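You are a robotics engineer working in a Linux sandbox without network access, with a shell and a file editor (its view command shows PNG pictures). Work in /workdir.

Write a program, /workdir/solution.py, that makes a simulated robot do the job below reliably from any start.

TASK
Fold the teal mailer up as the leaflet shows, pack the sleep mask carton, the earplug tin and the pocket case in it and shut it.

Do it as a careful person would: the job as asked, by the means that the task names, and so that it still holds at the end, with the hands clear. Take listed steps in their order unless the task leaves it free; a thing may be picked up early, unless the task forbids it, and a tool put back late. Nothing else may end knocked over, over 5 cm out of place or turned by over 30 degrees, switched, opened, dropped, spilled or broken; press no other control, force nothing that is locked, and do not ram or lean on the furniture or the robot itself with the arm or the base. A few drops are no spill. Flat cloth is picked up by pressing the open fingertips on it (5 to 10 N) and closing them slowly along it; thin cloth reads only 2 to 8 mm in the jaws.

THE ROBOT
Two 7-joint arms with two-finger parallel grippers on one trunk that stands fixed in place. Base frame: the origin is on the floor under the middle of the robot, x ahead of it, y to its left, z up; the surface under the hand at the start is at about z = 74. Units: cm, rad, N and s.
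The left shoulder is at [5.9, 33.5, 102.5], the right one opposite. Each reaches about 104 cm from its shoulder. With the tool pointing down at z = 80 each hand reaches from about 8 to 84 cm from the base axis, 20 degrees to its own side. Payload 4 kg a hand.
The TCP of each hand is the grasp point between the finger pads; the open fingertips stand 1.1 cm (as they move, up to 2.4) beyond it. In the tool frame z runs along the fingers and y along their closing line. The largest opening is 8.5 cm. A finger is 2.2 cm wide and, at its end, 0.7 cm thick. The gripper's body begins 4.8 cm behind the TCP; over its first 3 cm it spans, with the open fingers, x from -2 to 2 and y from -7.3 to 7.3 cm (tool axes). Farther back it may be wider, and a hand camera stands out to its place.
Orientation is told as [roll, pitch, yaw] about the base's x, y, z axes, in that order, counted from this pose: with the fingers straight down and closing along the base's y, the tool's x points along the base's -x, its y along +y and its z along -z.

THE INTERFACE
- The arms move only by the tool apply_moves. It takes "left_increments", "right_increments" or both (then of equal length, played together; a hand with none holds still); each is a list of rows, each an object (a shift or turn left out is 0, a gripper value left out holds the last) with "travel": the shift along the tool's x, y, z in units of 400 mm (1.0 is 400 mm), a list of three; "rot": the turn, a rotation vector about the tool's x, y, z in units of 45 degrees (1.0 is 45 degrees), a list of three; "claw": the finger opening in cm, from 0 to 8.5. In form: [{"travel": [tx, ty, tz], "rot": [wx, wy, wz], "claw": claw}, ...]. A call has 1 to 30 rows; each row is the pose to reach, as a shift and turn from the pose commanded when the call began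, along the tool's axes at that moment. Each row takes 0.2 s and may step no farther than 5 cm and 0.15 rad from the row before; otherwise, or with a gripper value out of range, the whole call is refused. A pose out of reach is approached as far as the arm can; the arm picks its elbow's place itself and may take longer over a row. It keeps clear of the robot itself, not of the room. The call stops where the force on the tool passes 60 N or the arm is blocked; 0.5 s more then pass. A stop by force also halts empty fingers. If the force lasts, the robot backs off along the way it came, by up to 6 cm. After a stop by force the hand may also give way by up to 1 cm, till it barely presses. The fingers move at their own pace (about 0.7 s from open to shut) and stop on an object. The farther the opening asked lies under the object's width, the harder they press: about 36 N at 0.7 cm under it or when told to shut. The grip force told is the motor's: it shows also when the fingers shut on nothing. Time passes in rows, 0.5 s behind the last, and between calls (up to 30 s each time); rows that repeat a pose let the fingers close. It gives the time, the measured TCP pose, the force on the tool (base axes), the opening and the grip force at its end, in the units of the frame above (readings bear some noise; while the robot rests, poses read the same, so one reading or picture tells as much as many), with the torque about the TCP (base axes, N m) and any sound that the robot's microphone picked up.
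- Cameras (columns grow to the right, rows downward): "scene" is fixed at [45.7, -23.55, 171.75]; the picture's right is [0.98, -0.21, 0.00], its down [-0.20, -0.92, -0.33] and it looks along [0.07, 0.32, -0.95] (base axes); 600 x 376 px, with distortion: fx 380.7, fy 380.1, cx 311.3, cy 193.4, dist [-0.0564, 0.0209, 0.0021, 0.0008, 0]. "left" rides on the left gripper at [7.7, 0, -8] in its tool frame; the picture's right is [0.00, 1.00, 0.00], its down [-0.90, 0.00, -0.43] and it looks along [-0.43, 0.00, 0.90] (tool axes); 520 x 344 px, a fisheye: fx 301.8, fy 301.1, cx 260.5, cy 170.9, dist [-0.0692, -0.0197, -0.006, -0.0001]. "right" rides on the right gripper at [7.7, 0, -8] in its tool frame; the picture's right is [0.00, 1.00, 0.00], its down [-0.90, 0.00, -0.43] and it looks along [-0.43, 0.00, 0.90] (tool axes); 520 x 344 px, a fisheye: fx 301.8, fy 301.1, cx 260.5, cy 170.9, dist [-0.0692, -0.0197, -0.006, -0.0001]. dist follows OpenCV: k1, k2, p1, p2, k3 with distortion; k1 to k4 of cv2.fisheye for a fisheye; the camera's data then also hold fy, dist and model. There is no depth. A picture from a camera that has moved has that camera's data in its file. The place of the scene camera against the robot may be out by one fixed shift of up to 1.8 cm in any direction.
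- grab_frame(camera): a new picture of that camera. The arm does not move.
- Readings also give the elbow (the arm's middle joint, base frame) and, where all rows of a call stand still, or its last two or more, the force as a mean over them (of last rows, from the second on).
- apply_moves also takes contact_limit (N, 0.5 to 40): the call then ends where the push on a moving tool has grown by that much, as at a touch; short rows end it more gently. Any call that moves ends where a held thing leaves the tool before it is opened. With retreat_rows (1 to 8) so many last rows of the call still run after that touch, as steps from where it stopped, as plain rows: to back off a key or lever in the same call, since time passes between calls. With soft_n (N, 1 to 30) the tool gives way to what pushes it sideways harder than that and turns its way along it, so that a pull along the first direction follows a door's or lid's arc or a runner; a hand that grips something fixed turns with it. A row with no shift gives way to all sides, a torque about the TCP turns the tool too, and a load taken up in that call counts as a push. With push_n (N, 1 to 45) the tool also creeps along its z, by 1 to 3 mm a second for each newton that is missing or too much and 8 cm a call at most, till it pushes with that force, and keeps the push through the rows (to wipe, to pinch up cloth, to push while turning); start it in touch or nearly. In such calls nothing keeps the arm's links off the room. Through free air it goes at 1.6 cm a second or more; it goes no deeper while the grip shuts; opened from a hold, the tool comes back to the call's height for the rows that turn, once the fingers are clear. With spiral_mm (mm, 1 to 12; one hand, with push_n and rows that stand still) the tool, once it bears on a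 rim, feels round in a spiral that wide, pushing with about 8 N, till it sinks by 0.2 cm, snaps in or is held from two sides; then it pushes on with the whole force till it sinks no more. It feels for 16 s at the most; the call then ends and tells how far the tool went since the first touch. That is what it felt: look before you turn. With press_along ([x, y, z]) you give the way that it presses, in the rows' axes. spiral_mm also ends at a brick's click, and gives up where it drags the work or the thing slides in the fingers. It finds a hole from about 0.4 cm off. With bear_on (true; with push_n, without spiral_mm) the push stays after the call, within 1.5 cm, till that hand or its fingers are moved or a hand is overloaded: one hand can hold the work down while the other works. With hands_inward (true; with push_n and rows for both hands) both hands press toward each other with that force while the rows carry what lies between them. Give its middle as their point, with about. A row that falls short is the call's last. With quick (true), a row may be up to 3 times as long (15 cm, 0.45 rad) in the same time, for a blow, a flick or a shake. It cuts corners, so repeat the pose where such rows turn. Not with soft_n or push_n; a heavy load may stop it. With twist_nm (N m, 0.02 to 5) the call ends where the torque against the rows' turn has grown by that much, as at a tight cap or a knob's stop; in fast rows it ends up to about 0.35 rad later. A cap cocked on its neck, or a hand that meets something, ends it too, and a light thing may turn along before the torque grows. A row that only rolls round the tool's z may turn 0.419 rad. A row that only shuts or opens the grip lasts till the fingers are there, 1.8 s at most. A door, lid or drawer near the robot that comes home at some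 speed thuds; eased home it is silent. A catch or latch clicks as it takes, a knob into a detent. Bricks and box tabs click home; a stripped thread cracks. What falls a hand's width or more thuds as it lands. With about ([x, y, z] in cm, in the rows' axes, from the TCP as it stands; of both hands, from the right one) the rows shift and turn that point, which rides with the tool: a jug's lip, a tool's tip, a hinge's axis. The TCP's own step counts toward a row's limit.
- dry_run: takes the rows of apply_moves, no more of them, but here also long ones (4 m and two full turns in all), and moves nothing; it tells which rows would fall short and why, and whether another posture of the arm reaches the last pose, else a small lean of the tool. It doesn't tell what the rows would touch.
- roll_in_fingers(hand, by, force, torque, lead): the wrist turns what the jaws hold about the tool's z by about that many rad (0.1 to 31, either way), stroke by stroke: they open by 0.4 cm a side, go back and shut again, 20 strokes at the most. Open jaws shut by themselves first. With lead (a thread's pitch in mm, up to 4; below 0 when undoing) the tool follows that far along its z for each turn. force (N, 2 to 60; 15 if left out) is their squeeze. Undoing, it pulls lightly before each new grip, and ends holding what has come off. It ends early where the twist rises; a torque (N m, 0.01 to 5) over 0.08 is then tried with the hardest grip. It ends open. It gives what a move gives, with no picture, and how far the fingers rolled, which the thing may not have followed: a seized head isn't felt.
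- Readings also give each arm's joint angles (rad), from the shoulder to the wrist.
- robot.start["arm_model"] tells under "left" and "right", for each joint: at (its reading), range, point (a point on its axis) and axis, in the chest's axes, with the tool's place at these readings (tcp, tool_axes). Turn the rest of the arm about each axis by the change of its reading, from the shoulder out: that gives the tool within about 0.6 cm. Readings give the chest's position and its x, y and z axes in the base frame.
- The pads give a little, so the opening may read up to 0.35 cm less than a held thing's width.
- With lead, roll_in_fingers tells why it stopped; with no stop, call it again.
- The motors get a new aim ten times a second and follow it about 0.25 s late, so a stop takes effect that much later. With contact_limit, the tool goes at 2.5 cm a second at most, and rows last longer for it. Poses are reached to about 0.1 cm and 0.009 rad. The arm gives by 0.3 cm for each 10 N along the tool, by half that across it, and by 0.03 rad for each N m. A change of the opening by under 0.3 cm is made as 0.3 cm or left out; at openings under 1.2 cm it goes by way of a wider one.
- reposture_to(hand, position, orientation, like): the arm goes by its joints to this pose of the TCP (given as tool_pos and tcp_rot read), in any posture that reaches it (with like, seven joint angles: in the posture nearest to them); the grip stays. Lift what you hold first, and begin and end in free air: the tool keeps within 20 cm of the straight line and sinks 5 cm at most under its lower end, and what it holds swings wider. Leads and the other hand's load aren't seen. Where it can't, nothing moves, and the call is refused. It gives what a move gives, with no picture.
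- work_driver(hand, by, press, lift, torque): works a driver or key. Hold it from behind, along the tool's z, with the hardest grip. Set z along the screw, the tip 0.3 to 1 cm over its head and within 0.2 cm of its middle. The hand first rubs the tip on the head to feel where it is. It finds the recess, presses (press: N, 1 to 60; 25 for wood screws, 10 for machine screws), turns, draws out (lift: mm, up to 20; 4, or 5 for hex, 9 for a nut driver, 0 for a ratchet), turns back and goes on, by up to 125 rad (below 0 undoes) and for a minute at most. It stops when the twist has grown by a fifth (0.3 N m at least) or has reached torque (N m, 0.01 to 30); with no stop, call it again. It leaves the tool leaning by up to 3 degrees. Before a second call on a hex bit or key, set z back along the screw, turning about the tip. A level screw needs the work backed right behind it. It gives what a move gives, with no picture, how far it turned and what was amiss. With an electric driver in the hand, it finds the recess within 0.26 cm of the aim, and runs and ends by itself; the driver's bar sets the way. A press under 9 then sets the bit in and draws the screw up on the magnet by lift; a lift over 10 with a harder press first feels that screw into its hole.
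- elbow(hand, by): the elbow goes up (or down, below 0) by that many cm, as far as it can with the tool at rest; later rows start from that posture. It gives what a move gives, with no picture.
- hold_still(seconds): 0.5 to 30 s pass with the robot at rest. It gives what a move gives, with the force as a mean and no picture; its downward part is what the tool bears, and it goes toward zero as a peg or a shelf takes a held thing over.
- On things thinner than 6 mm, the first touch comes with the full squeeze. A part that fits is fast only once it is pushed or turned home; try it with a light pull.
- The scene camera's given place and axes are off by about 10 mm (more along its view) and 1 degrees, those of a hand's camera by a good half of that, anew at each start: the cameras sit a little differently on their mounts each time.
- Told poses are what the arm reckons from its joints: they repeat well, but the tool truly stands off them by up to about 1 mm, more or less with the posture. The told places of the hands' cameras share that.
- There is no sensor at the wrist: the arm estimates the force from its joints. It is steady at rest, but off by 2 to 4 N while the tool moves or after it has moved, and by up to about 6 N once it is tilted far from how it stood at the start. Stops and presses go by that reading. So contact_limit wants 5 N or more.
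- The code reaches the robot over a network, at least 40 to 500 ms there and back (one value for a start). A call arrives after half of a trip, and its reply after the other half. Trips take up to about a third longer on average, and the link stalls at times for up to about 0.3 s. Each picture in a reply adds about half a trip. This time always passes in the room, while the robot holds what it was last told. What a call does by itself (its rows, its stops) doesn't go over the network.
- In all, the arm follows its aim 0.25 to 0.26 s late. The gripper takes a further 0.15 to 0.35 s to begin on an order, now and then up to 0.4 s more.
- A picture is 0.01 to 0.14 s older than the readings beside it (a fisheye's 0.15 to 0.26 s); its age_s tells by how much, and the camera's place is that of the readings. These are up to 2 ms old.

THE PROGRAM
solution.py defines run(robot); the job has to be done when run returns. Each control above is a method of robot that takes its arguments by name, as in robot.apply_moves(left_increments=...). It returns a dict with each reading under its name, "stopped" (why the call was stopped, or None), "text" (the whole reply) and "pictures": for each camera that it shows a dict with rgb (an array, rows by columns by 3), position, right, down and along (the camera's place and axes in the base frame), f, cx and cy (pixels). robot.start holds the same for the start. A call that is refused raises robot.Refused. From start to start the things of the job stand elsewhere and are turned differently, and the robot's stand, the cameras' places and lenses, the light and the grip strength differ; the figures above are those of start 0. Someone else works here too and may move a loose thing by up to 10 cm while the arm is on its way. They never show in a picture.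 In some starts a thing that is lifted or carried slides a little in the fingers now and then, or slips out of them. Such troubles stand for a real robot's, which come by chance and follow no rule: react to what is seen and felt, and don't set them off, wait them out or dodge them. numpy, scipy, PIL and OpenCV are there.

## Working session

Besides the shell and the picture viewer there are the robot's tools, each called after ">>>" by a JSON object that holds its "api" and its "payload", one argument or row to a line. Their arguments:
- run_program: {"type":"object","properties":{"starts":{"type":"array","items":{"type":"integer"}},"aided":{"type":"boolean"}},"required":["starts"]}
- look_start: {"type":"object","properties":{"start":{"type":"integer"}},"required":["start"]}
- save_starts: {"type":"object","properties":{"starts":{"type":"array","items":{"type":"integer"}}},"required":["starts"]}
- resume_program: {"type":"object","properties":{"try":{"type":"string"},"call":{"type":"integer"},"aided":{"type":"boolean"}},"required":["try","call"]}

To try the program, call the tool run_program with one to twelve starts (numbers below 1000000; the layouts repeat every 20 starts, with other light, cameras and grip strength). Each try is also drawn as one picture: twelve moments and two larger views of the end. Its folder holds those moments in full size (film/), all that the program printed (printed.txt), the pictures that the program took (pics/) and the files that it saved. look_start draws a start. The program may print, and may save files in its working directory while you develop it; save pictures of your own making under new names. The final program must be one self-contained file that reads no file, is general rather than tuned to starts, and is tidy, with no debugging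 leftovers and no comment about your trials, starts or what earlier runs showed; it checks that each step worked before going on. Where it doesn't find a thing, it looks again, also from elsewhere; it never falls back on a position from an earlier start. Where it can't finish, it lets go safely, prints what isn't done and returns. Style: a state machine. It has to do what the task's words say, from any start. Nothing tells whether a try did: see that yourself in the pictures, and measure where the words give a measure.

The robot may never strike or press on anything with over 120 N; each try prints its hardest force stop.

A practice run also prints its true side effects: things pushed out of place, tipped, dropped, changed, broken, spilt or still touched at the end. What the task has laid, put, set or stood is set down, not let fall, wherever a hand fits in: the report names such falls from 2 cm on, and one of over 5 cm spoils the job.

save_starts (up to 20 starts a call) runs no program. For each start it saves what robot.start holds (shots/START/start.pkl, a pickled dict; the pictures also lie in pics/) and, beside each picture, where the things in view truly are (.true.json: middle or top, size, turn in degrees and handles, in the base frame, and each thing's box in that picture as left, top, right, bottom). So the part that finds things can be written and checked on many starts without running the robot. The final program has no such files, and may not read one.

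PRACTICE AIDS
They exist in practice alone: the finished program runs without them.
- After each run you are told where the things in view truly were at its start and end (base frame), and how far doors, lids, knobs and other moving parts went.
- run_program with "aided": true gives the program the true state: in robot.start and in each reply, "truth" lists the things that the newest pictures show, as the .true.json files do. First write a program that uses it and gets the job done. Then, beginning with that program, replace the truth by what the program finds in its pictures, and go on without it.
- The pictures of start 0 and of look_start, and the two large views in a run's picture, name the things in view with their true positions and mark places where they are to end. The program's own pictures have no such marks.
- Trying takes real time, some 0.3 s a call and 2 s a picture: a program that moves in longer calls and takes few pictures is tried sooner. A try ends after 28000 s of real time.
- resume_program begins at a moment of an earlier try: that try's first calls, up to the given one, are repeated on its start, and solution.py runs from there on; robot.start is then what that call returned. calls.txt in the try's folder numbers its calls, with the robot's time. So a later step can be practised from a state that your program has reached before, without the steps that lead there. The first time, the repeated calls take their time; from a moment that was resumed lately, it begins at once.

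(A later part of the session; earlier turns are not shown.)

>>> {"api": "run_program", "payload": {
  "starts": [220,221,222,223,224,225,226,227,250,254,255,258]
}}

```text
start 220: the program ran to its end; ended at 1037 s after 474 calls; force stops 0; side effects: none; picture: runs/123_start220/film.png
truly, at the start (base frame, cm): teal mailer middle [48.2, 17.0, 74.1], turned -74.0 degrees; sleep mask carton middle [53.4, -15.0, 75.3], turned 28.0 degrees; teal mailer inside top [48.6, 17.1, 74.3], turned -74.0 degrees; earplug tin middle [56.7, -21.7, 75.3], turned 16.0 degrees; pocket case middle [60.1, -27.8, 75.3], turned 32.0 degrees; teal mailer back wall middle [56.7, 19.4, 74.1], turned to -0.0 degrees (shut 90.0, open 0.0); teal mailer left outer wall middle [45.0, 28.6, 74.1], turned to -0.0 degrees (shut 90.0, open 0.0); teal mailer left back ear middle [53.6, 29.9, 74.1], turned to 0.0 degrees (shut 90.0, open 0.0); teal mailer front wall middle [39.7, 14.7, 74.1], turned to 0.0 degrees (shut 90.0, open 0.0); teal mailer left wall top middle [44.0, 32.0, 74.1], turned to 0.0 degrees (shut 90.0, open 0.0); teal mailer left front ear middle [36.9, 25.3, 74.1], turned to -0.0 degrees (shut 90.0, open 0.0); teal mailer lid middle [65.0, 21.7, 74.1], turned to -0.0 degrees (shut 90.0, open 0.0); teal mailer right back ear middle [59.5, 8.8, 74.1], turned to 0.0 degrees (shut 90.0, open 0.0); teal mailer right outer wall middle [51.4, 5.5, 74.1], turned to -0.0 degrees (shut 90.0, open 0.0); order tray middle [56.5, -21.3, 74.5], turned 26.0 degrees; teal mailer left inner wall middle [43.1, 35.3, 74.1], turned to 0.0 degrees (shut 90.0, open 0.0)
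truly, at the end (base frame, cm): order tray middle [56.5, -21.3, 74.5], turned 26.0 degrees; teal mailer left wall top middle [46.8, 18.5, 80.4], turned to 93.5 degrees (shut 90.0, open 0.0); teal mailer left outer wall middle [46.8, 18.8, 77.3], turned to 89.6 degrees (shut 90.0, open 0.0); teal mailer left lid wing middle [46.9, 17.7, 78.1], turned to 89.0 degrees (shut 90.0, open 0.0); teal mailer left inner wall middle [46.8, 18.1, 77.3], turned to 85.8 degrees (shut 90.0, open 0.0)
truly, parts that move: teal mailer back wall turns from 90 (shut) to 0 (open) degrees: -0 at the start, -0 to 148.1 on the way, 90.4 at the end; teal mailer left outer wall turns from 90 (shut) to 0 (open) degrees: -0 at the start, -0 to 90.4 on the way, 89.6 at the end; teal mailer left back ear turns from 90 (shut) to 0 (open) degrees: 0 at the start, -21.9 to 156.5 on the way, 89.5 at the end; teal mailer front wall turns from 90 (shut) to 0 (open) degrees: 0 at the start, 0 to 151.2 on the way, 89.3 at the end; teal mailer left wall top turns from 90 (shut) to 0 (open) degrees: 0 at the start, -0.4 to 99.3 on the way, 93.5 at the end; teal mailer left front ear turns from 90 (shut) to 0 (open) degrees: -0 at the start, -45.7 to 153.6 on the way, 89.5 at the end; teal mailer lid turns from 90 (shut) to 0 (open) degrees: -0 at the start, -0.1 to 90.2 on the way, 90.1 at the end; teal mailer right back ear turns from 90 (shut) to 0 (open) degrees: 0 at the start, -21.9 to 151.4 on the way, 89.5 at the end
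roll side (right): the side wall is not between the jaws
pack (tin): the tin is not in the jaws
The mailer is folded, packed and shut.

start 221: the program ran to its end; ended at 1084 s after 446 calls; force stops 0; side effects: none; picture: runs/123_start221/film.png
truly, at the start (base frame, cm): teal mailer middle [38.6, 24.7, 74.1], turned -46.0 degrees; sleep mask carton middle [42.6, -20.5, 75.3], turned -130.0 degrees; teal mailer inside top [38.9, 25.0, 74.3], turned -46.0 degrees; earplug tin middle [37.0, -15.5, 75.3], turned -142.0 degrees; pocket case middle [31.5, -11.1, 75.3], turned -126.0 degrees; teal mailer lid middle [51.2, 36.8, 74.1], turned to -0.0 degrees (shut 90.0, open 0.0); teal mailer tuck flap middle [57.1, 42.5, 74.1], turned to -0.0 degrees (shut 90.0, open 0.0); teal mailer right lid wing middle [58.1, 29.6, 74.1], turned to 0.0 degrees (shut 90.0, open 0.0); teal mailer left lid wing middle [44.2, 44.1, 74.1], turned to 0.0 degrees (shut 90.0, open 0.0); teal mailer back wall middle [44.9, 30.8, 74.1], turned to -0.0 degrees (shut 90.0, open 0.0); teal mailer right back ear middle [52.4, 22.8, 74.1], turned to 0.0 degrees (shut 90.0, open 0.0); teal mailer left back ear middle [37.2, 38.7, 74.1], turned to 0.0 degrees (shut 90.0, open 0.0); teal mailer right outer wall middle [46.9, 16.1, 74.1], turned to -0.0 degrees (shut 90.0, open 0.0); teal mailer left outer wall middle [30.3, 33.4, 74.1], turned to -0.0 degrees (shut 90.0, open 0.0); teal mailer right wall top middle [49.3, 13.6, 74.1], turned to 0.0 degrees (shut 90.0, open 0.0); order tray middle [37.4, -15.8, 74.5], turned -132.0 degrees
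truly, at the end (base frame, cm): order tray middle [37.4, -15.8, 74.5], turned -132.0 degrees; teal mailer left wall top middle [47.6, 17.7, 80.4], turned to 93.8 degrees (shut 90.0, open 0.0); teal mailer left outer wall middle [47.6, 18.1, 77.3], turned to 89.6 degrees (shut 90.0, open 0.0); teal mailer left lid wing middle [47.8, 16.9, 78.0], turned to 89.0 degrees (shut 90.0, open 0.0); teal mailer right wall top middle [46.8, 0.7, 80.4], turned to 92.9 degrees (shut 90.0, open 0.0)
truly, parts that move: teal mailer lid turns from 90 (shut) to 0 (open) degrees: -0 at the start, -0.1 to 91.4 on the way, 91.3 at the end; teal mailer tuck flap turns from 90 (shut) to 0 (open) degrees: -0 at the start, -0.8 to 109.1 on the way, 88.2 at the end; teal mailer right lid wing turns from 90 (shut) to 0 (open) degrees: 0 at the start, 0 to 164.6 on the way, 89 at the end; teal mailer left lid wing turns from 90 (shut) to 0 (open) degrees: 0 at the start, 0 to 165.4 on the way, 89 at the end; teal mailer back wall turns from 90 (shut) to 0 (open) degrees: -0 at the start, -0 to 147.1 on the way, 90 at the end; teal mailer right back ear turns from 90 (shut) to 0 (open) degrees: 0 at the start, -18.9 to 157.2 on the way, 89.5 at the end; teal mailer left back ear turns from 90 (shut) to 0 (open) degrees: 0 at the start, -18.9 to 153.9 on the way, 89.5 at the end; teal mailer right outer wall turns from 90 (shut) to 0 (open) degrees: -0 at the start, -0.3 to 90.5 on the way, 89.6 at the end
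raise back wall: the blank slipped out of the jaws
shut lid: the mailer does not look as expected
The mailer is folded, packed and shut.

start 222: the program ran to its end; ended at 1057 s after 411 calls; force stops 0; side effects: none; picture: runs/123_start222/film.png
truly, at the start (base frame, cm): teal mailer middle [36.8, 25.8, 74.1], turned -103.0 degrees; sleep mask carton middle [59.2, -20.6, 75.3], turned -166.0 degrees; teal mailer inside top [37.2, 25.7, 74.3], turned -103.0 degrees; earplug tin middle [57.6, -13.2, 75.3], turned -178.0 degrees; pocket case middle [55.7, -6.5, 75.3], turned -162.0 degrees; order tray middle [57.7, -13.7, 74.5], turned -168.0 degrees; teal mailer back wall middle [45.4, 23.8, 74.1], turned to -0.0 degrees (shut 90.0, open 0.0); teal mailer right back ear middle [42.7, 13.1, 74.1], turned to 0.0 degrees (shut 90.0, open 0.0); teal mailer right outer wall middle [34.0, 14.1, 74.1], turned to -0.0 degrees (shut 90.0, open 0.0); teal mailer right wall top middle [33.2, 10.7, 74.1], turned to 0.0 degrees (shut 90.0, open 0.0); teal mailer right lid wing middle [51.5, 12.0, 74.1], turned to 0.0 degrees (shut 90.0, open 0.0); teal mailer lid middle [53.8, 21.8, 74.1], turned to -0.0 degrees (shut 90.0, open 0.0); teal mailer right inner wall middle [32.5, 7.4, 74.1], turned to 0.0 degrees (shut 90.0, open 0.0); teal mailer front wall middle [28.2, 27.8, 74.1], turned to 0.0 degrees (shut 90.0, open 0.0); teal mailer right front ear middle [25.8, 17.0, 74.1], turned to -0.0 degrees (shut 90.0, open 0.0); teal mailer left back ear middle [47.7, 34.5, 74.1], turned to 0.0 degrees (shut 90.0, open 0.0)
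truly, at the end (base frame, cm): teal mailer left wall top middle [44.9, 18.4, 80.4], turned to 93.0 degrees (shut 90.0, open 0.0); order tray middle [57.7, -13.7, 74.5], turned -168.0 degrees; teal mailer left outer wall middle [44.9, 18.7, 77.3], turned to 89.6 degrees (shut 90.0, open 0.0); teal mailer left lid wing middle [45.0, 17.6, 78.0], turned to 89.0 degrees (shut 90.0, open 0.0); teal mailer left inner wall middle [44.9, 18.0, 77.3], turned to 86.4 degrees (shut 90.0, open 0.0); teal mailer right wall top middle [44.9, 1.3, 80.4], turned to 92.4 degrees (shut 90.0, open 0.0)
truly, parts that move: teal mailer back wall turns from 90 (shut) to 0 (open) degrees: -0 at the start, -0 to 147.5 on the way, 90.7 at the end; teal mailer right back ear turns from 90 (shut) to 0 (open) degrees: 0 at the start, -19.4 to 154 on the way, 89.5 at the end; teal mailer right outer wall turns from 90 (shut) to 0 (open) degrees: -0 at the start, -0 to 90.6 on the way, 89.6 at the end; teal mailer right wall top turns from 90 (shut) to 0 (open) degrees: 0 at the start, 0 to 99 on the way, 92.4 at the end; teal mailer right lid wing turns from 90 (shut) to 0 (open) degrees: 0 at the start, 0 to 167.1 on the way, 89 at the end; teal mailer lid turns from 90 (shut) to 0 (open) degrees: -0 at the start, -0.2 to 91 on the way, 91 at the end; teal mailer right inner wall turns from 90 (shut) to 0 (open) degrees: 0 at the start, 0 to 109.4 on the way, 87 at the end; teal mailer front wall turns from 90 (shut) to 0 (open) degrees: 0 at the start, 0 to 156.3 on the way, 89.4 at the end
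The mailer is folded, packed and shut.

start 223: the program ran to its end; ended at 899 s after 412 calls; force stops 0; side effects: none; picture: runs/123_start223/film.png
truly, at the start (base frame, cm): teal mailer middle [54.5, 20.7, 74.1], turned -71.0 degrees; sleep mask carton middle [59.0, -23.8, 75.3], turned 173.0 degrees; teal mailer inside top [54.9, 20.9, 74.3], turned -71.0 degrees; earplug tin middle [60.2, -16.4, 75.3], turned 161.0 degrees; pocket case middle [60.9, -9.5, 75.3], turned 177.0 degrees; order tray middle [60.1, -16.9, 74.5], turned 171.0 degrees; teal mailer right inner wall middle [60.7, 2.9, 74.1], turned to 0.0 degrees (shut 90.0, open 0.0); teal mailer left front ear middle [42.7, 28.3, 74.1], turned to -0.0 degrees (shut 90.0, open 0.0); teal mailer left outer wall middle [50.6, 32.1, 74.1], turned to -0.0 degrees (shut 90.0, open 0.0); teal mailer front wall middle [46.2, 17.8, 74.1], turned to 0.0 degrees (shut 90.0, open 0.0); teal mailer left wall top middle [49.4, 35.4, 74.1], turned to 0.0 degrees (shut 90.0, open 0.0); teal mailer right wall top middle [59.6, 6.1, 74.1], turned to 0.0 degrees (shut 90.0, open 0.0); teal mailer right front ear middle [49.9, 7.5, 74.1], turned to -0.0 degrees (shut 90.0, open 0.0); teal mailer left inner wall middle [48.3, 38.6, 74.1], turned to 0.0 degrees (shut 90.0, open 0.0); teal mailer left back ear middle [59.1, 33.9, 74.1], turned to 0.0 degrees (shut 90.0, open 0.0); teal mailer back wall middle [62.8, 23.6, 74.1], turned to -0.0 degrees (shut 90.0, open 0.0)
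truly, at the end (base frame, cm): order tray middle [59.9, -17.2, 74.5], turned 172.0 degrees; teal mailer left wall top middle [46.5, 18.4, 80.4], turned to 92.9 degrees (shut 90.0, open 0.0); teal mailer left outer wall middle [46.5, 18.8, 77.3], turned to 89.6 degrees (shut 90.0, open 0.0); teal mailer left lid wing middle [46.6, 17.6, 77.9], turned to 89.0 degrees (shut 90.0, open 0.0); teal mailer left inner wall middle [46.5, 18.0, 77.3], turned to 86.4 degrees (shut 90.0, open 0.0)
truly, parts that move: teal mailer right inner wall turns from 90 (shut) to 0 (open) degrees: 0 at the start, 0 to 103.9 on the way, 86.9 at the end; teal mailer left front ear turns from 90 (shut) to 0 (open) degrees: -0 at the start, -57.1 to 155.5 on the way, 89.5 at the end; teal mailer left outer wall turns from 90 (shut) to 0 (open) degrees: -0 at the start, -0 to 90.4 on the way, 89.6 at the end; teal mailer front wall turns from 90 (shut) to 0 (open) degrees: 0 at the start, -0.1 to 154.5 on the way, 89.4 at the end; teal mailer left wall top turns from 90 (shut) to 0 (open) degrees: 0 at the start, -0.5 to 99.4 on the way, 92.9 at the end; teal mailer right wall top turns from 90 (shut) to 0 (open) degrees: 0 at the start, 0 to 97.9 on the way, 92.4 at the end; teal mailer right front ear turns from 90 (shut) to 0 (open) degrees: -0 at the start, -57.1 to 159.5 on the way, 89.5 at the end; teal mailer left inner wall turns from 90 (shut) to 0 (open) degrees: 0 at the start, 0 to 104.7 on the way, 86.4 at the end
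The mailer is folded, packed and shut.

start 224: the program ran to its end; ended at 1126 s after 532 calls; force stops 0; side effects: none; picture: runs/123_start224/film.png
truly, at the start (base frame, cm): teal mailer middle [36.3, 22.9, 74.1], turned -107.0 degrees; sleep mask carton middle [57.2, -28.3, 75.3], turned -152.0 degrees; teal mailer inside top [36.7, 22.8, 74.3], turned -107.0 degrees; earplug tin middle [53.9, -21.6, 75.3], turned -164.0 degrees; pocket case middle [50.5, -15.4, 75.3], turned -148.0 degrees; order tray middle [54.2, -22.0, 74.5], turned -154.0 degrees; teal mailer back wall middle [44.8, 20.3, 74.1], turned to -0.0 degrees (shut 90.0, open 0.0); teal mailer left back ear middle [47.8, 30.9, 74.1], turned to 0.0 degrees (shut 90.0, open 0.0); teal mailer left lid wing middle [56.0, 27.4, 74.1], turned to 0.0 degrees (shut 90.0, open 0.0); teal mailer lid middle [53.0, 17.8, 74.1], turned to -0.0 degrees (shut 90.0, open 0.0); teal mailer left outer wall middle [39.8, 34.4, 74.1], turned to -0.0 degrees (shut 90.0, open 0.0); teal mailer left wall top middle [40.8, 37.7, 74.1], turned to 0.0 degrees (shut 90.0, open 0.0); teal mailer tuck flap middle [60.9, 15.4, 74.1], turned to -0.0 degrees (shut 90.0, open 0.0); teal mailer right back ear middle [41.4, 9.8, 74.1], turned to 0.0 degrees (shut 90.0, open 0.0); teal mailer right lid wing middle [50.2, 8.2, 74.1], turned to 0.0 degrees (shut 90.0, open 0.0); teal mailer left inner wall middle [41.8, 41.0, 74.1], turned to 0.0 degrees (shut 90.0, open 0.0)
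truly, at the end (base frame, cm): order tray middle [54.2, -22.0, 74.5], turned -154.0 degrees; teal mailer left wall top middle [45.0, 18.4, 80.4], turned to 93.1 degrees (shut 90.0, open 0.0); teal mailer left outer wall middle [45.0, 18.7, 77.3], turned to 89.6 degrees (shut 90.0, open 0.0); teal mailer left lid wing middle [45.1, 17.6, 77.9], turned to 89.0 degrees (shut 90.0, open 0.0); teal mailer left inner wall middle [45.0, 18.0, 77.3], turned to 86.2 degrees (shut 90.0, open 0.0); teal mailer right wall top middle [44.9, 1.3, 80.4], turned to 92.6 degrees (shut 90.0, open 0.0)
truly, parts that move: teal mailer back wall turns from 90 (shut) to 0 (open) degrees: -0 at the start, -0.2 to 147.7 on the way, 90.8 at the end; teal mailer left back ear turns from 90 (shut) to 0 (open) degrees: 0 at the start, -20.1 to 155.4 on the way, 89.5 at the end; teal mailer left lid wing turns from 90 (shut) to 0 (open) degrees: 0 at the start, 0 to 172 on the way, 89 at the end; teal mailer lid turns from 90 (shut) to 0 (open) degrees: -0 at the start, -0.3 to 91.5 on the way, 91.5 at the end; teal mailer left outer wall turns from 90 (shut) to 0 (open) degrees: -0 at the start, -0 to 90.4 on the way, 89.6 at the end; teal mailer left wall top turns from 90 (shut) to 0 (open) degrees: 0 at the start, -0.5 to 99.1 on the way, 93.1 at the end; teal mailer tuck flap turns from 90 (shut) to 0 (open) degrees: -0 at the start, -0.3 to 114.5 on the way, 88.1 at the end; teal mailer right back ear turns from 90 (shut) to 0 (open) degrees: 0 at the start, -20.1 to 155.6 on the way, 89.5 at the end
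roll side (right): the side wall is not between the jaws
pack (case): stopped in row 10 (right hand): the arm was blocked (hand on the other arm); the commanded pose is now the measured one
The mailer is folded, packed and shut.

start 225: the program ran to its end; ended at 1028 s after 453 calls; force stops 0; side effects: none; picture: runs/123_start225/film.png
truly, at the start (base frame, cm): teal mailer middle [47.4, 19.4, 74.1], turned -17.0 degrees; sleep mask carton middle [60.4, -19.3, 75.3], turned -20.0 degrees; teal mailer inside top [47.5, 19.8, 74.3], turned -17.0 degrees; earplug tin middle [57.5, -26.3, 75.3], turned -32.0 degrees; pocket case middle [55.3, -32.9, 75.3], turned -16.0 degrees; teal mailer back wall middle [50.0, 27.8, 74.1], turned to -0.0 degrees (shut 90.0, open 0.0); teal mailer right outer wall middle [58.9, 15.9, 74.1], turned to -0.0 degrees (shut 90.0, open 0.0); order tray middle [57.7, -25.8, 74.5], turned -22.0 degrees; teal mailer front wall middle [44.8, 11.0, 74.1], turned to 0.0 degrees (shut 90.0, open 0.0); teal mailer right back ear middle [60.4, 24.5, 74.1], turned to 0.0 degrees (shut 90.0, open 0.0); teal mailer right wall top middle [62.2, 14.9, 74.1], turned to 0.0 degrees (shut 90.0, open 0.0); teal mailer right front ear middle [55.4, 7.9, 74.1], turned to -0.0 degrees (shut 90.0, open 0.0); teal mailer left outer wall middle [35.9, 22.9, 74.1], turned to -0.0 degrees (shut 90.0, open 0.0); teal mailer right inner wall middle [65.5, 13.9, 74.1], turned to 0.0 degrees (shut 90.0, open 0.0); teal mailer left back ear middle [39.4, 30.9, 74.1], turned to 0.0 degrees (shut 90.0, open 0.0); teal mailer lid middle [52.5, 36.1, 74.1], turned to -0.0 degrees (shut 90.0, open 0.0)
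truly, at the end (base frame, cm): order tray middle [57.7, -25.8, 74.5], turned -22.0 degrees; teal mailer left wall top middle [44.5, 18.4, 80.4], turned to 92.9 degrees (shut 90.0, open 0.0); teal mailer left outer wall middle [44.5, 18.7, 77.3], turned to 89.6 degrees (shut 90.0, open 0.0); teal mailer left lid wing middle [44.7, 17.6, 77.9], turned to 89.0 degrees (shut 90.0, open 0.0); teal mailer left inner wall middle [44.5, 18.0, 77.3], turned to 86.4 degrees (shut 90.0, open 0.0); teal mailer right wall top middle [44.8, 1.4, 80.4], turned to 92.4 degrees (shut 90.0, open 0.0)
truly, parts that move: teal mailer back wall turns from 90 (shut) to 0 (open) degrees: -0 at the start, -0 to 146.6 on the way, 90.9 at the end; teal mailer right outer wall turns from 90 (shut) to 0 (open) degrees: -0 at the start, -0.8 to 90.6 on the way, 89.6 at the end; teal mailer front wall turns from 90 (shut) to 0 (open) degrees: 0 at the start, -0.2 to 154.7 on the way, 89.5 at the end; teal mailer right back ear turns from 90 (shut) to 0 (open) degrees: 0 at the start, -17.5 to 150.8 on the way, 89.5 at the end; teal mailer right wall top turns from 90 (shut) to 0 (open) degrees: 0 at the start, 0 to 98.9 on the way, 92.4 at the end; teal mailer right front ear turns from 90 (shut) to 0 (open) degrees: -0 at the start, -57.9 to 165 on the way, 89.5 at the end; teal mailer left outer wall turns from 90 (shut) to 0 (open) degrees: -0 at the start, -0 to 90.4 on the way, 89.6 at the end; teal mailer right inner wall turns from 90 (shut) to 0 (open) degrees: 0 at the start, 0 to 109.5 on the way, 86.9 at the end
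pack (tin): the tin is not in the jaws
The mailer is folded, packed and shut.

start 226: the program ran to its end; ended at 978 s after 413 calls; force stops 0; side effects: none; picture: runs/123_start226/film.png
truly, at the start (base frame, cm): teal mailer middle [41.0, 30.3, 74.1], turned -86.0 degrees; sleep mask carton middle [46.2, -4.4, 75.3], turned -78.0 degrees; teal mailer inside top [41.4, 30.4, 74.3], turned -86.0 degrees; earplug tin middle [38.8, -5.6, 75.3], turned -90.0 degrees; pocket case middle [32.0, -7.2, 75.3], turned -74.0 degrees; order tray middle [39.3, -5.5, 74.5], turned -80.0 degrees; teal mailer back wall middle [49.8, 30.9, 74.1], turned to -0.0 degrees (shut 90.0, open 0.0); teal mailer left back ear middle [48.9, 41.9, 74.1], turned to 0.0 degrees (shut 90.0, open 0.0); teal mailer left outer wall middle [40.2, 42.3, 74.1], turned to -0.0 degrees (shut 90.0, open 0.0); teal mailer front wall middle [32.2, 29.8, 74.1], turned to 0.0 degrees (shut 90.0, open 0.0); teal mailer right back ear middle [50.3, 19.9, 74.1], turned to 0.0 degrees (shut 90.0, open 0.0); teal mailer right outer wall middle [41.7, 18.4, 74.1], turned to -0.0 degrees (shut 90.0, open 0.0); teal mailer right inner wall middle [42.2, 11.5, 74.1], turned to 0.0 degrees (shut 90.0, open 0.0); teal mailer lid middle [58.4, 31.5, 74.1], turned to -0.0 degrees (shut 90.0, open 0.0); teal mailer left wall top middle [40.0, 45.8, 74.1], turned to 0.0 degrees (shut 90.0, open 0.0); teal mailer left front ear middle [31.6, 40.8, 74.1], turned to -0.0 degrees (shut 90.0, open 0.0)
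truly, at the end (base frame, cm): teal mailer left wall top middle [45.2, 22.1, 80.4], turned to 93.1 degrees (shut 90.0, open 0.0); teal mailer left outer wall middle [45.2, 22.4, 77.3], turned to 89.6 degrees (shut 90.0, open 0.0); teal mailer left lid wing middle [45.3, 21.3, 77.9], turned to 89.0 degrees (shut 90.0, open 0.0); teal mailer left inner wall middle [45.2, 21.7, 77.3], turned to 86.2 degrees (shut 90.0, open 0.0); teal mailer lid middle [45.3, 13.6, 80.2], turned to 91.4 degrees (shut 90.0, open 0.0); order tray middle [39.3, -5.5, 74.5], turned -80.0 degrees; teal mailer front wall middle [39.6, 13.5, 77.3], turned to 89.4 degrees (shut 90.0, open 0.0); teal mailer tuck flap middle [39.9, 13.5, 77.2], turned to 88.1 degrees (shut 90.0, open 0.0)
truly, parts that move: teal mailer back wall turns from 90 (shut) to 0 (open) degrees: -0 at the start, -0 to 147.9 on the way, 90.9 at the end; teal mailer left back ear turns from 90 (shut) to 0 (open) degrees: 0 at the start, -22.1 to 155 on the way, 89.5 at the end; teal mailer left outer wall turns from 90 (shut) to 0 (open) degrees: -0 at the start, -0 to 90.4 on the way, 89.6 at the end; teal mailer front wall turns from 90 (shut) to 0 (open) degrees: 0 at the start, 0 to 155 on the way, 89.4 at the end; teal mailer right back ear turns from 90 (shut) to 0 (open) degrees: 0 at the start, -22.1 to 149.9 on the way, 89.5 at the end; teal mailer right outer wall turns from 90 (shut) to 0 (open) degrees: -0 at the start, -0.5 to 90.7 on the way, 89.6 at the end; teal mailer right inner wall turns from 90 (shut) to 0 (open) degrees: 0 at the start, 0 to 109.6 on the way, 86.6 at the end; teal mailer lid turns from 90 (shut) to 0 (open) degrees: -0 at the start, -0 to 91.5 on the way, 91.4 at the end
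The mailer is folded, packed and shut.

start 227: the program ran to its end; ended at 855 s after 397 calls; force stops 0; side effects: none; picture: runs/123_start227/film.png
truly, at the start (base frame, cm): teal mailer middle [42.6, 23.0, 74.1], turned -140.0 degrees; sleep mask carton middle [59.0, -13.5, 75.3], turned -5.0 degrees; teal mailer inside top [42.9, 22.7, 74.3], turned -140.0 degrees; earplug tin middle [58.1, -20.9, 75.3], turned -17.0 degrees; pocket case middle [57.6, -27.9, 75.3], turned -1.0 degrees; teal mailer back wall middle [48.2, 16.2, 74.1], turned to -0.0 degrees (shut 90.0, open 0.0); teal mailer left back ear middle [56.6, 23.4, 74.1], turned to 0.0 degrees (shut 90.0, open 0.0); teal mailer lid middle [53.7, 9.6, 74.1], turned to -0.0 degrees (shut 90.0, open 0.0); teal mailer left outer wall middle [51.9, 30.7, 74.1], turned to -0.0 degrees (shut 90.0, open 0.0); teal mailer left lid wing middle [61.5, 15.9, 74.1], turned to 0.0 degrees (shut 90.0, open 0.0); teal mailer left wall top middle [54.6, 32.9, 74.1], turned to 0.0 degrees (shut 90.0, open 0.0); teal mailer right back ear middle [39.7, 9.4, 74.1], turned to 0.0 degrees (shut 90.0, open 0.0); teal mailer left inner wall middle [57.2, 35.1, 74.1], turned to 0.0 degrees (shut 90.0, open 0.0); teal mailer front wall middle [37.1, 29.8, 74.1], turned to 0.0 degrees (shut 90.0, open 0.0); teal mailer right lid wing middle [46.0, 3.2, 74.1], turned to 0.0 degrees (shut 90.0, open 0.0); teal mailer left front ear middle [45.6, 36.7, 74.1], turned to -0.0 degrees (shut 90.0, open 0.0)
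truly, at the end (base frame, cm): order tray middle [58.1, -20.4, 74.5], turned -7.0 degrees; teal mailer left wall top middle [44.1, 18.4, 80.4], turned to 93.4 degrees (shut 90.0, open 0.0); teal mailer left outer wall middle [44.1, 18.7, 77.3], turned to 89.6 degrees (shut 90.0, open 0.0); teal mailer left lid wing middle [44.3, 17.6, 77.9], turned to 89.0 degrees (shut 90.0, open 0.0); teal mailer left inner wall middle [44.1, 18.0, 77.3], turned to 86.0 degrees (shut 90.0, open 0.0); teal mailer right wall top middle [44.3, 1.4, 80.4], turned to 92.5 degrees (shut 90.0, open 0.0)
truly, parts that move: teal mailer back wall turns from 90 (shut) to 0 (open) degrees: -0 at the start, -0 to 147 on the way, 90.8 at the end; teal mailer left back ear turns from 90 (shut) to 0 (open) degrees: 0 at the start, -18.3 to 155.7 on the way, 89.5 at the end; teal mailer lid turns from 90 (shut) to 0 (open) degrees: -0 at the start, -0.3 to 91.5 on the way, 91.5 at the end; teal mailer left outer wall turns from 90 (shut) to 0 (open) degrees: -0 at the start, -0 to 90.4 on the way, 89.6 at the end; teal mailer left lid wing turns from 90 (shut) to 0 (open) degrees: 0 at the start, 0 to 172 on the way, 89 at the end; teal mailer left wall top turns from 90 (shut) to 0 (open) degrees: 0 at the start, -0.4 to 99.4 on the way, 93.4 at the end; teal mailer right back ear turns from 90 (shut) to 0 (open) degrees: 0 at the start, -18.3 to 154.7 on the way, 89.5 at the end; teal mailer left inner wall turns from 90 (shut) to 0 (open) degrees: 0 at the start, 0 to 108.7 on the way, 86 at the end
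The mailer is folded, packed and shut.

start 250: the program ran to its end; ended at 1261 s after 493 calls; force stops 0; side effects: none; picture: runs/123_start250/film.png
truly, at the start (base frame, cm): teal mailer middle [51.6, 23.6, 74.1], turned -55.0 degrees; sleep mask carton middle [54.3, -8.8, 75.3], turned -114.0 degrees; teal mailer inside top [52.0, 23.8, 74.3], turned -55.0 degrees; earplug tin middle [47.6, -5.6, 75.3], turned -126.0 degrees; pocket case middle [41.1, -2.9, 75.3], turned -110.0 degrees; order tray middle [48.0, -5.8, 74.5], turned -116.0 degrees; teal mailer left outer wall middle [44.8, 33.4, 74.1], turned to -0.0 degrees (shut 90.0, open 0.0); teal mailer left wall top middle [42.8, 36.3, 74.1], turned to 0.0 degrees (shut 90.0, open 0.0); teal mailer left front ear middle [38.2, 27.6, 74.1], turned to -0.0 degrees (shut 90.0, open 0.0); teal mailer left inner wall middle [40.8, 39.1, 74.1], turned to 0.0 degrees (shut 90.0, open 0.0); teal mailer left back ear middle [52.4, 37.6, 74.1], turned to 0.0 degrees (shut 90.0, open 0.0); teal mailer front wall middle [44.5, 18.6, 74.1], turned to 0.0 degrees (shut 90.0, open 0.0); teal mailer back wall middle [58.9, 28.7, 74.1], turned to -0.0 degrees (shut 90.0, open 0.0); teal mailer left lid wing middle [60.2, 41.8, 74.1], turned to 0.0 degrees (shut 90.0, open 0.0); teal mailer lid middle [65.9, 33.6, 74.1], turned to -0.0 degrees (shut 90.0, open 0.0); teal mailer right front ear middle [50.8, 9.6, 74.1], turned to -0.0 degrees (shut 90.0, open 0.0)
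truly, at the end (base frame, cm): teal mailer left wall top middle [47.4, 23.1, 80.4], turned to 92.8 degrees (shut 90.0, open 0.0); teal mailer left outer wall middle [47.4, 23.4, 77.3], turned to 89.6 degrees (shut 90.0, open 0.0); teal mailer left lid wing middle [47.5, 22.3, 77.9], turned to 89.0 degrees (shut 90.0, open 0.0); teal mailer left inner wall middle [47.4, 22.7, 77.3], turned to 86.5 degrees (shut 90.0, open 0.0); teal mailer lid middle [47.4, 14.6, 80.2], turned to 91.5 degrees (shut 90.0, open 0.0); order tray middle [48.0, -5.8, 74.5], turned -116.0 degrees; teal mailer front wall middle [41.7, 14.6, 77.3], turned to 89.6 degrees (shut 90.0, open 0.0); teal mailer tuck flap middle [42.0, 14.6, 77.2], turned to 88.1 degrees (shut 90.0, open 0.0); teal mailer back wall middle [53.0, 14.5, 77.3], turned to 90.8 degrees (shut 90.0, open 0.0)
truly, parts that move: teal mailer left outer wall turns from 90 (shut) to 0 (open) degrees: -0 at the start, -0 to 90.4 on the way, 89.6 at the end; teal mailer left wall top turns from 90 (shut) to 0 (open) degrees: 0 at the start, -0.4 to 99.3 on the way, 92.8 at the end; teal mailer left front ear turns from 90 (shut) to 0 (open) degrees: -0 at the start, -53.2 to 157.1 on the way, 89.5 at the end; teal mailer left inner wall turns from 90 (shut) to 0 (open) degrees: 0 at the start, 0 to 108.2 on the way, 86.5 at the end; teal mailer left back ear turns from 90 (shut) to 0 (open) degrees: 0 at the start, -15.8 to 154.9 on the way, 89.5 at the end; teal mailer front wall turns from 90 (shut) to 0 (open) degrees: 0 at the start, -0.2 to 153.3 on the way, 89.6 at the end; teal mailer back wall turns from 90 (shut) to 0 (open) degrees: -0 at the start, -0 to 146.3 on the way, 90.8 at the end; teal mailer left lid wing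 turns from 90 (shut) to 0 (open) degrees: 0 at the start, 0 to 168.9 on the way, 89 at the end
roll side (right): the side wall is not between the jaws
The mailer is folded, packed and shut.

start 254: the program ran to its end; ended at 888 s after 405 calls; force stops 0; side effects: none; picture: runs/123_start254/film.png
truly, at the start (base frame, cm): teal mailer middle [49.6, 9.8, 74.1], turned -48.0 degrees; sleep mask carton middle [49.9, -24.5, 75.3], turned 64.0 degrees; teal mailer inside top [49.9, 10.0, 74.3], turned -48.0 degrees; earplug tin middle [56.5, -28.0, 75.3], turned 52.0 degrees; pocket case middle [62.9, -31.0, 75.3], turned 68.0 degrees; order tray middle [56.1, -27.8, 74.5], turned 62.0 degrees; teal mailer front wall middle [43.1, 3.9, 74.1], turned to 0.0 degrees (shut 90.0, open 0.0); teal mailer right front ear middle [50.6, -4.2, 74.1], turned to -0.0 degrees (shut 90.0, open 0.0); teal mailer left front ear middle [35.8, 12.1, 74.1], turned to -0.0 degrees (shut 90.0, open 0.0); teal mailer left outer wall middle [41.6, 18.7, 74.1], turned to -0.0 degrees (shut 90.0, open 0.0); teal mailer right outer wall middle [57.7, 0.9, 74.1], turned to -0.0 degrees (shut 90.0, open 0.0); teal mailer back wall middle [56.2, 15.7, 74.1], turned to -0.0 degrees (shut 90.0, open 0.0); teal mailer left wall top middle [39.3, 21.3, 74.1], turned to 0.0 degrees (shut 90.0, open 0.0); teal mailer right wall top middle [60.0, -1.7, 74.1], turned to 0.0 degrees (shut 90.0, open 0.0); teal mailer right inner wall middle [62.3, -4.3, 74.1], turned to 0.0 degrees (shut 90.0, open 0.0); teal mailer left back ear middle [48.7, 23.7, 74.1], turned to 0.0 degrees (shut 90.0, open 0.0)
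truly, at the end (base frame, cm): order tray middle [56.1, -27.8, 74.5], turned 62.0 degrees; teal mailer left wall top middle [46.7, 18.2, 80.4], turned to 94.5 degrees (shut 90.0, open 0.0); teal mailer left outer wall middle [46.7, 18.6, 77.3], turned to 89.6 degrees (shut 90.0, open 0.0); teal mailer left lid wing middle [46.8, 17.5, 77.9], turned to 89.0 degrees (shut 90.0, open 0.0); teal mailer right wall top middle [47.0, 1.2, 80.4], turned to 92.7 degrees (shut 90.0, open 0.0)
truly, parts that move: teal mailer front wall turns from 90 (shut) to 0 (open) degrees: 0 at the start, -0.1 to 155 on the way, 89.5 at the end; teal mailer right front ear turns from 90 (shut) to 0 (open) degrees: -0 at the start, -59.1 to 162 on the way, 89.5 at the end; teal mailer left front ear turns from 90 (shut) to 0 (open) degrees: -0 at the start, -59.1 to 155.4 on the way, 89.5 at the end; teal mailer left outer wall turns from 90 (shut) to 0 (open) degrees: -0 at the start, -0 to 90.4 on the way, 89.6 at the end; teal mailer right outer wall turns from 90 (shut) to 0 (open) degrees: -0 at the start, -0.8 to 90.6 on the way, 89.6 at the end; teal mailer back wall turns from 90 (shut) to 0 (open) degrees: -0 at the start, -0 to 147.1 on the way, 90.9 at the end; teal mailer left wall top turns from 90 (shut) to 0 (open) degrees: 0 at the start, -0.4 to 99.5 on the way, 94.5 at the end; teal mailer right wall top turns from 90 (shut) to 0 (open) degrees: 0 at the start, -0.1 to 99.1 on the way, 92.7 at the end
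The mailer is folded, packed and shut.

start 255: the program ran to its end; ended at 1044 s after 415 calls; force stops 0; side effects: none; picture: runs/123_start255/film.png
truly, at the start (base frame, cm): teal mailer middle [38.7, 20.5, 74.1], turned -118.0 degrees; sleep mask carton middle [65.1, -4.3, 75.3], turned -62.0 degrees; teal mailer inside top [39.1, 20.3, 74.3], turned -118.0 degrees; earplug tin middle [58.4, -7.5, 75.3], turned -74.0 degrees; pocket case middle [52.3, -10.9, 75.3], turned -58.0 degrees; order tray middle [58.8, -7.3, 74.5], turned -64.0 degrees; teal mailer left outer wall middle [44.3, 31.1, 74.1], turned to -0.0 degrees (shut 90.0, open 0.0); teal mailer left wall top middle [45.9, 34.2, 74.1], turned to 0.0 degrees (shut 90.0, open 0.0); teal mailer left back ear middle [51.5, 26.2, 74.1], turned to 0.0 degrees (shut 90.0, open 0.0); teal mailer left inner wall middle [47.5, 37.2, 74.1], turned to 0.0 degrees (shut 90.0, open 0.0); teal mailer left front ear middle [36.2, 34.2, 74.1], turned to -0.0 degrees (shut 90.0, open 0.0); teal mailer back wall middle [46.5, 16.4, 74.1], turned to -0.0 degrees (shut 90.0, open 0.0); teal mailer right lid wing middle [49.6, 3.5, 74.1], turned to 0.0 degrees (shut 90.0, open 0.0); teal mailer left lid wing middle [58.9, 21.2, 74.1], turned to 0.0 degrees (shut 90.0, open 0.0); teal mailer front wall middle [31.0, 24.6, 74.1], turned to 0.0 degrees (shut 90.0, open 0.0); teal mailer lid middle [54.2, 12.4, 74.1], turned to -0.0 degrees (shut 90.0, open 0.0)
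truly, at the end (base frame, cm): teal mailer left wall top middle [45.0, 18.4, 80.4], turned to 94.2 degrees (shut 90.0, open 0.0); teal mailer left outer wall middle [45.0, 18.7, 77.3], turned to 89.6 degrees (shut 90.0, open 0.0); teal mailer left lid wing middle [45.1, 17.6, 78.0], turned to 88.5 degrees (shut 90.0, open 0.0); teal mailer left inner wall middle [45.0, 18.0, 77.3], turned to 85.6 degrees (shut 90.0, open 0.0); order tray middle [58.8, -7.3, 74.5], turned -64.0 degrees; teal mailer right wall top middle [44.7, 1.3, 80.4], turned to 92.6 degrees (shut 90.0, open 0.0)
truly, parts that move: teal mailer left outer wall turns from 90 (shut) to 0 (open) degrees: -0 at the start, -0 to 90.4 on the way, 89.6 at the end; teal mailer left wall top turns from 90 (shut) to 0 (open) degrees: 0 at the start, -0.4 to 99.2 on the way, 94.2 at the end; teal mailer left back ear turns from 90 (shut) to 0 (open) degrees: 0 at the start, -19.1 to 154.2 on the way, 89.5 at the end; teal mailer left inner wall turns from 90 (shut) to 0 (open) degrees: 0 at the start, 0 to 101.2 on the way, 85.6 at the end; teal mailer left front ear turns from 90 (shut) to 0 (open) degrees: -0 at the start, -57.9 to 155.9 on the way, 89.5 at the end; teal mailer back wall turns from 90 (shut) to 0 (open) degrees: -0 at the start, -0.1 to 147.4 on the way, 90.4 at the end; teal mailer right lid wing turns from 90 (shut) to 0 (open) degrees: 0 at the start, 0 to 172 on the way, 89 at the end; teal mailer left lid wing turns from 90 (shut) to 0 (open) degrees: 0 at the start, 0 to 167.6 on the way, 88.5 at the end
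The mailer is folded, packed and shut.

start 258: the program ran to its end; ended at 906 s after 384 calls; force stops 0; side effects: none; picture: runs/123_start258/film.png
truly, at the start (base frame, cm): teal mailer middle [36.7, 18.7, 74.1], turned -115.0 degrees; sleep mask carton middle [45.7, -18.6, 75.3], turned 102.0 degrees; teal mailer inside top [37.1, 18.5, 74.3], turned -115.0 degrees; earplug tin middle [53.1, -17.3, 75.3], turned 90.0 degrees; pocket case middle [59.9, -15.6, 75.3], turned 106.0 degrees; order tray middle [52.6, -17.4, 74.5], turned 100.0 degrees; teal mailer back wall middle [44.7, 14.9, 74.1], turned to -0.0 degrees (shut 90.0, open 0.0); teal mailer left back ear middle [49.3, 24.9, 74.1], turned to 0.0 degrees (shut 90.0, open 0.0); teal mailer lid middle [52.5, 11.2, 74.1], turned to -0.0 degrees (shut 90.0, open 0.0); teal mailer right back ear middle [39.8, 5.1, 74.1], turned to 0.0 degrees (shut 90.0, open 0.0); teal mailer left outer wall middle [41.9, 29.6, 74.1], turned to -0.0 degrees (shut 90.0, open 0.0); teal mailer right lid wing middle [48.2, 2.2, 74.1], turned to 0.0 degrees (shut 90.0, open 0.0); teal mailer right outer wall middle [31.6, 7.9, 74.1], turned to -0.0 degrees (shut 90.0, open 0.0); teal mailer left lid wing middle [56.8, 20.3, 74.1], turned to 0.0 degrees (shut 90.0, open 0.0); teal mailer front wall middle [28.8, 22.5, 74.1], turned to 0.0 degrees (shut 90.0, open 0.0); teal mailer left wall top middle [43.4, 32.7, 74.1], turned to 0.0 degrees (shut 90.0, open 0.0)
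truly, at the end (base frame, cm): order tray middle [52.6, -17.4, 74.5], turned 100.0 degrees; teal mailer left wall top middle [44.9, 18.3, 80.4], turned to 93.2 degrees (shut 90.0, open 0.0); teal mailer left outer wall middle [44.9, 18.6, 77.3], turned to 89.6 degrees (shut 90.0, open 0.0); teal mailer left lid wing middle [45.0, 17.5, 78.0], turned to 89.0 degrees (shut 90.0, open 0.0); teal mailer left inner wall middle [44.9, 17.9, 77.3], turned to 86.1 degrees (shut 90.0, open 0.0); teal mailer right wall top middle [45.1, 1.3, 80.4], turned to 93.3 degrees (shut 90.0, open 0.0)
truly, parts that move: teal mailer back wall turns from 90 (shut) to 0 (open) degrees: -0 at the start, -0 to 147.7 on the way, 90.5 at the end; teal mailer left back ear turns from 90 (shut) to 0 (open) degrees: 0 at the start, -20 to 154.4 on the way, 89.5 at the end; teal mailer lid turns from 90 (shut) to 0 (open) degrees: -0 at the start, -0 to 90.5 on the way, 90.5 at the end; teal mailer right back ear turns from 90 (shut) to 0 (open) degrees: 0 at the start, -20 to 156.9 on the way, 89.5 at the end; teal mailer left outer wall turns from 90 (shut) to 0 (open) degrees: -0 at the start, -0 to 90.4 on the way, 89.6 at the end; teal mailer right lid wing turns from 90 (shut) to 0 (open) degrees: 0 at the start, 0 to 164.6 on the way, 89 at the end; teal mailer right outer wall turns from 90 (shut) to 0 (open) degrees: -0 at the start, -0.3 to 90.6 on the way, 89.6 at the end; teal mailer left lid wing turns from 90 (shut) to 0 (open) degrees: 0 at the start, 0 to 169.4 on the way, 89 at the end
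The mailer is folded, packed and shut.
```

```bash
cd /workdir; cat dev/ends.py dev/inside.py; python3 dev/ends.py 123; python3 dev/inside.py 123; cat dev/align.py
```

```text
import sys,glob,cv2,numpy as np
tiles=[]
for d in sorted(glob.glob(f'/workdir/runs/{sys.argv[1]}_start*')):
    last=sorted(glob.glob(d+'/film/*.png'))[-1]
    a=cv2.imread(last); a=cv2.resize(a,(600,376))[90:330,230:600]; a=cv2.resize(a,(277,180))
    ps=sorted(glob.glob(d+'/pics/*_left.png'))
    b=cv2.imread(ps[-3]); b=cv2.resize(b[20:280,70:450],(263,180))
    t=np.hstack([b,a]); t=np.clip(t*min(2.0,170/np.percentile(a,80)),0,255).astype(np.uint8); cv2.putText(t,d[-3:],(2,14),0,0.5,(0,0,255),2); tiles.append(t)
while len(tiles)%3: tiles.append(tiles[0]*0)
cv2.imwrite('/workdir/tmp/m.png',np.vstack([np.hstack(tiles[i:i+3]) for i in range(0,len(tiles),3)]))
import sys,glob,cv2,numpy as np,os
# the last two-hand looks before the wings are folded: contents of the box, and the shut box
tiles=[]
for d in sorted(glob.glob(f'/workdir/runs/{sys.argv[1]}_start*')):
    L=sorted(glob.glob(d+'/pics/*_left.png'))
    row=[]
    for f in (L[-3],L[-1]):
        b=cv2.imread(f); b=np.clip((b/np.percentile(b,90))**0.7*215,0,255).astype('u1'); row.append(cv2.resize(b[40:250,130:400],None,fx=0.95,fy=0.95))
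    t=np.hstack(row); cv2.putText(t,d[-3:],(2,14),0,0.5,(0,0,255),2); tiles.append(t)
while len(tiles)%3: tiles.append(tiles[0]*0)
cv2.imwrite('/workdir/tmp/m2.png',np.vstack([np.hstack(tiles[i:i+3]) for i in range(0,len(tiles),3)]))
import sys,glob,os,json
d=sys.argv[1]; lo,hi=int(sys.argv[2]),int(sys.argv[3])
pics=sorted(os.path.basename(f)[:-4] for f in glob.glob(d+'/pics/*.png') if not os.path.basename(f).startswith('000'))
L=[l.split() for l in open(d+'/calls.txt')]; k=0; t0=0; out=[]
for l in L:
    n,t,what=int(l[0]),float(l[1]),l[3]
    if what=='grab_frame': what=pics[k] if k<len(pics) else '?'; k+=1
    if lo<=n<=hi: out.append(f'{n}:{what[:9]}({t-t0:.1f})')
    t0=t
print(len(pics),k,' '.join(out))
```

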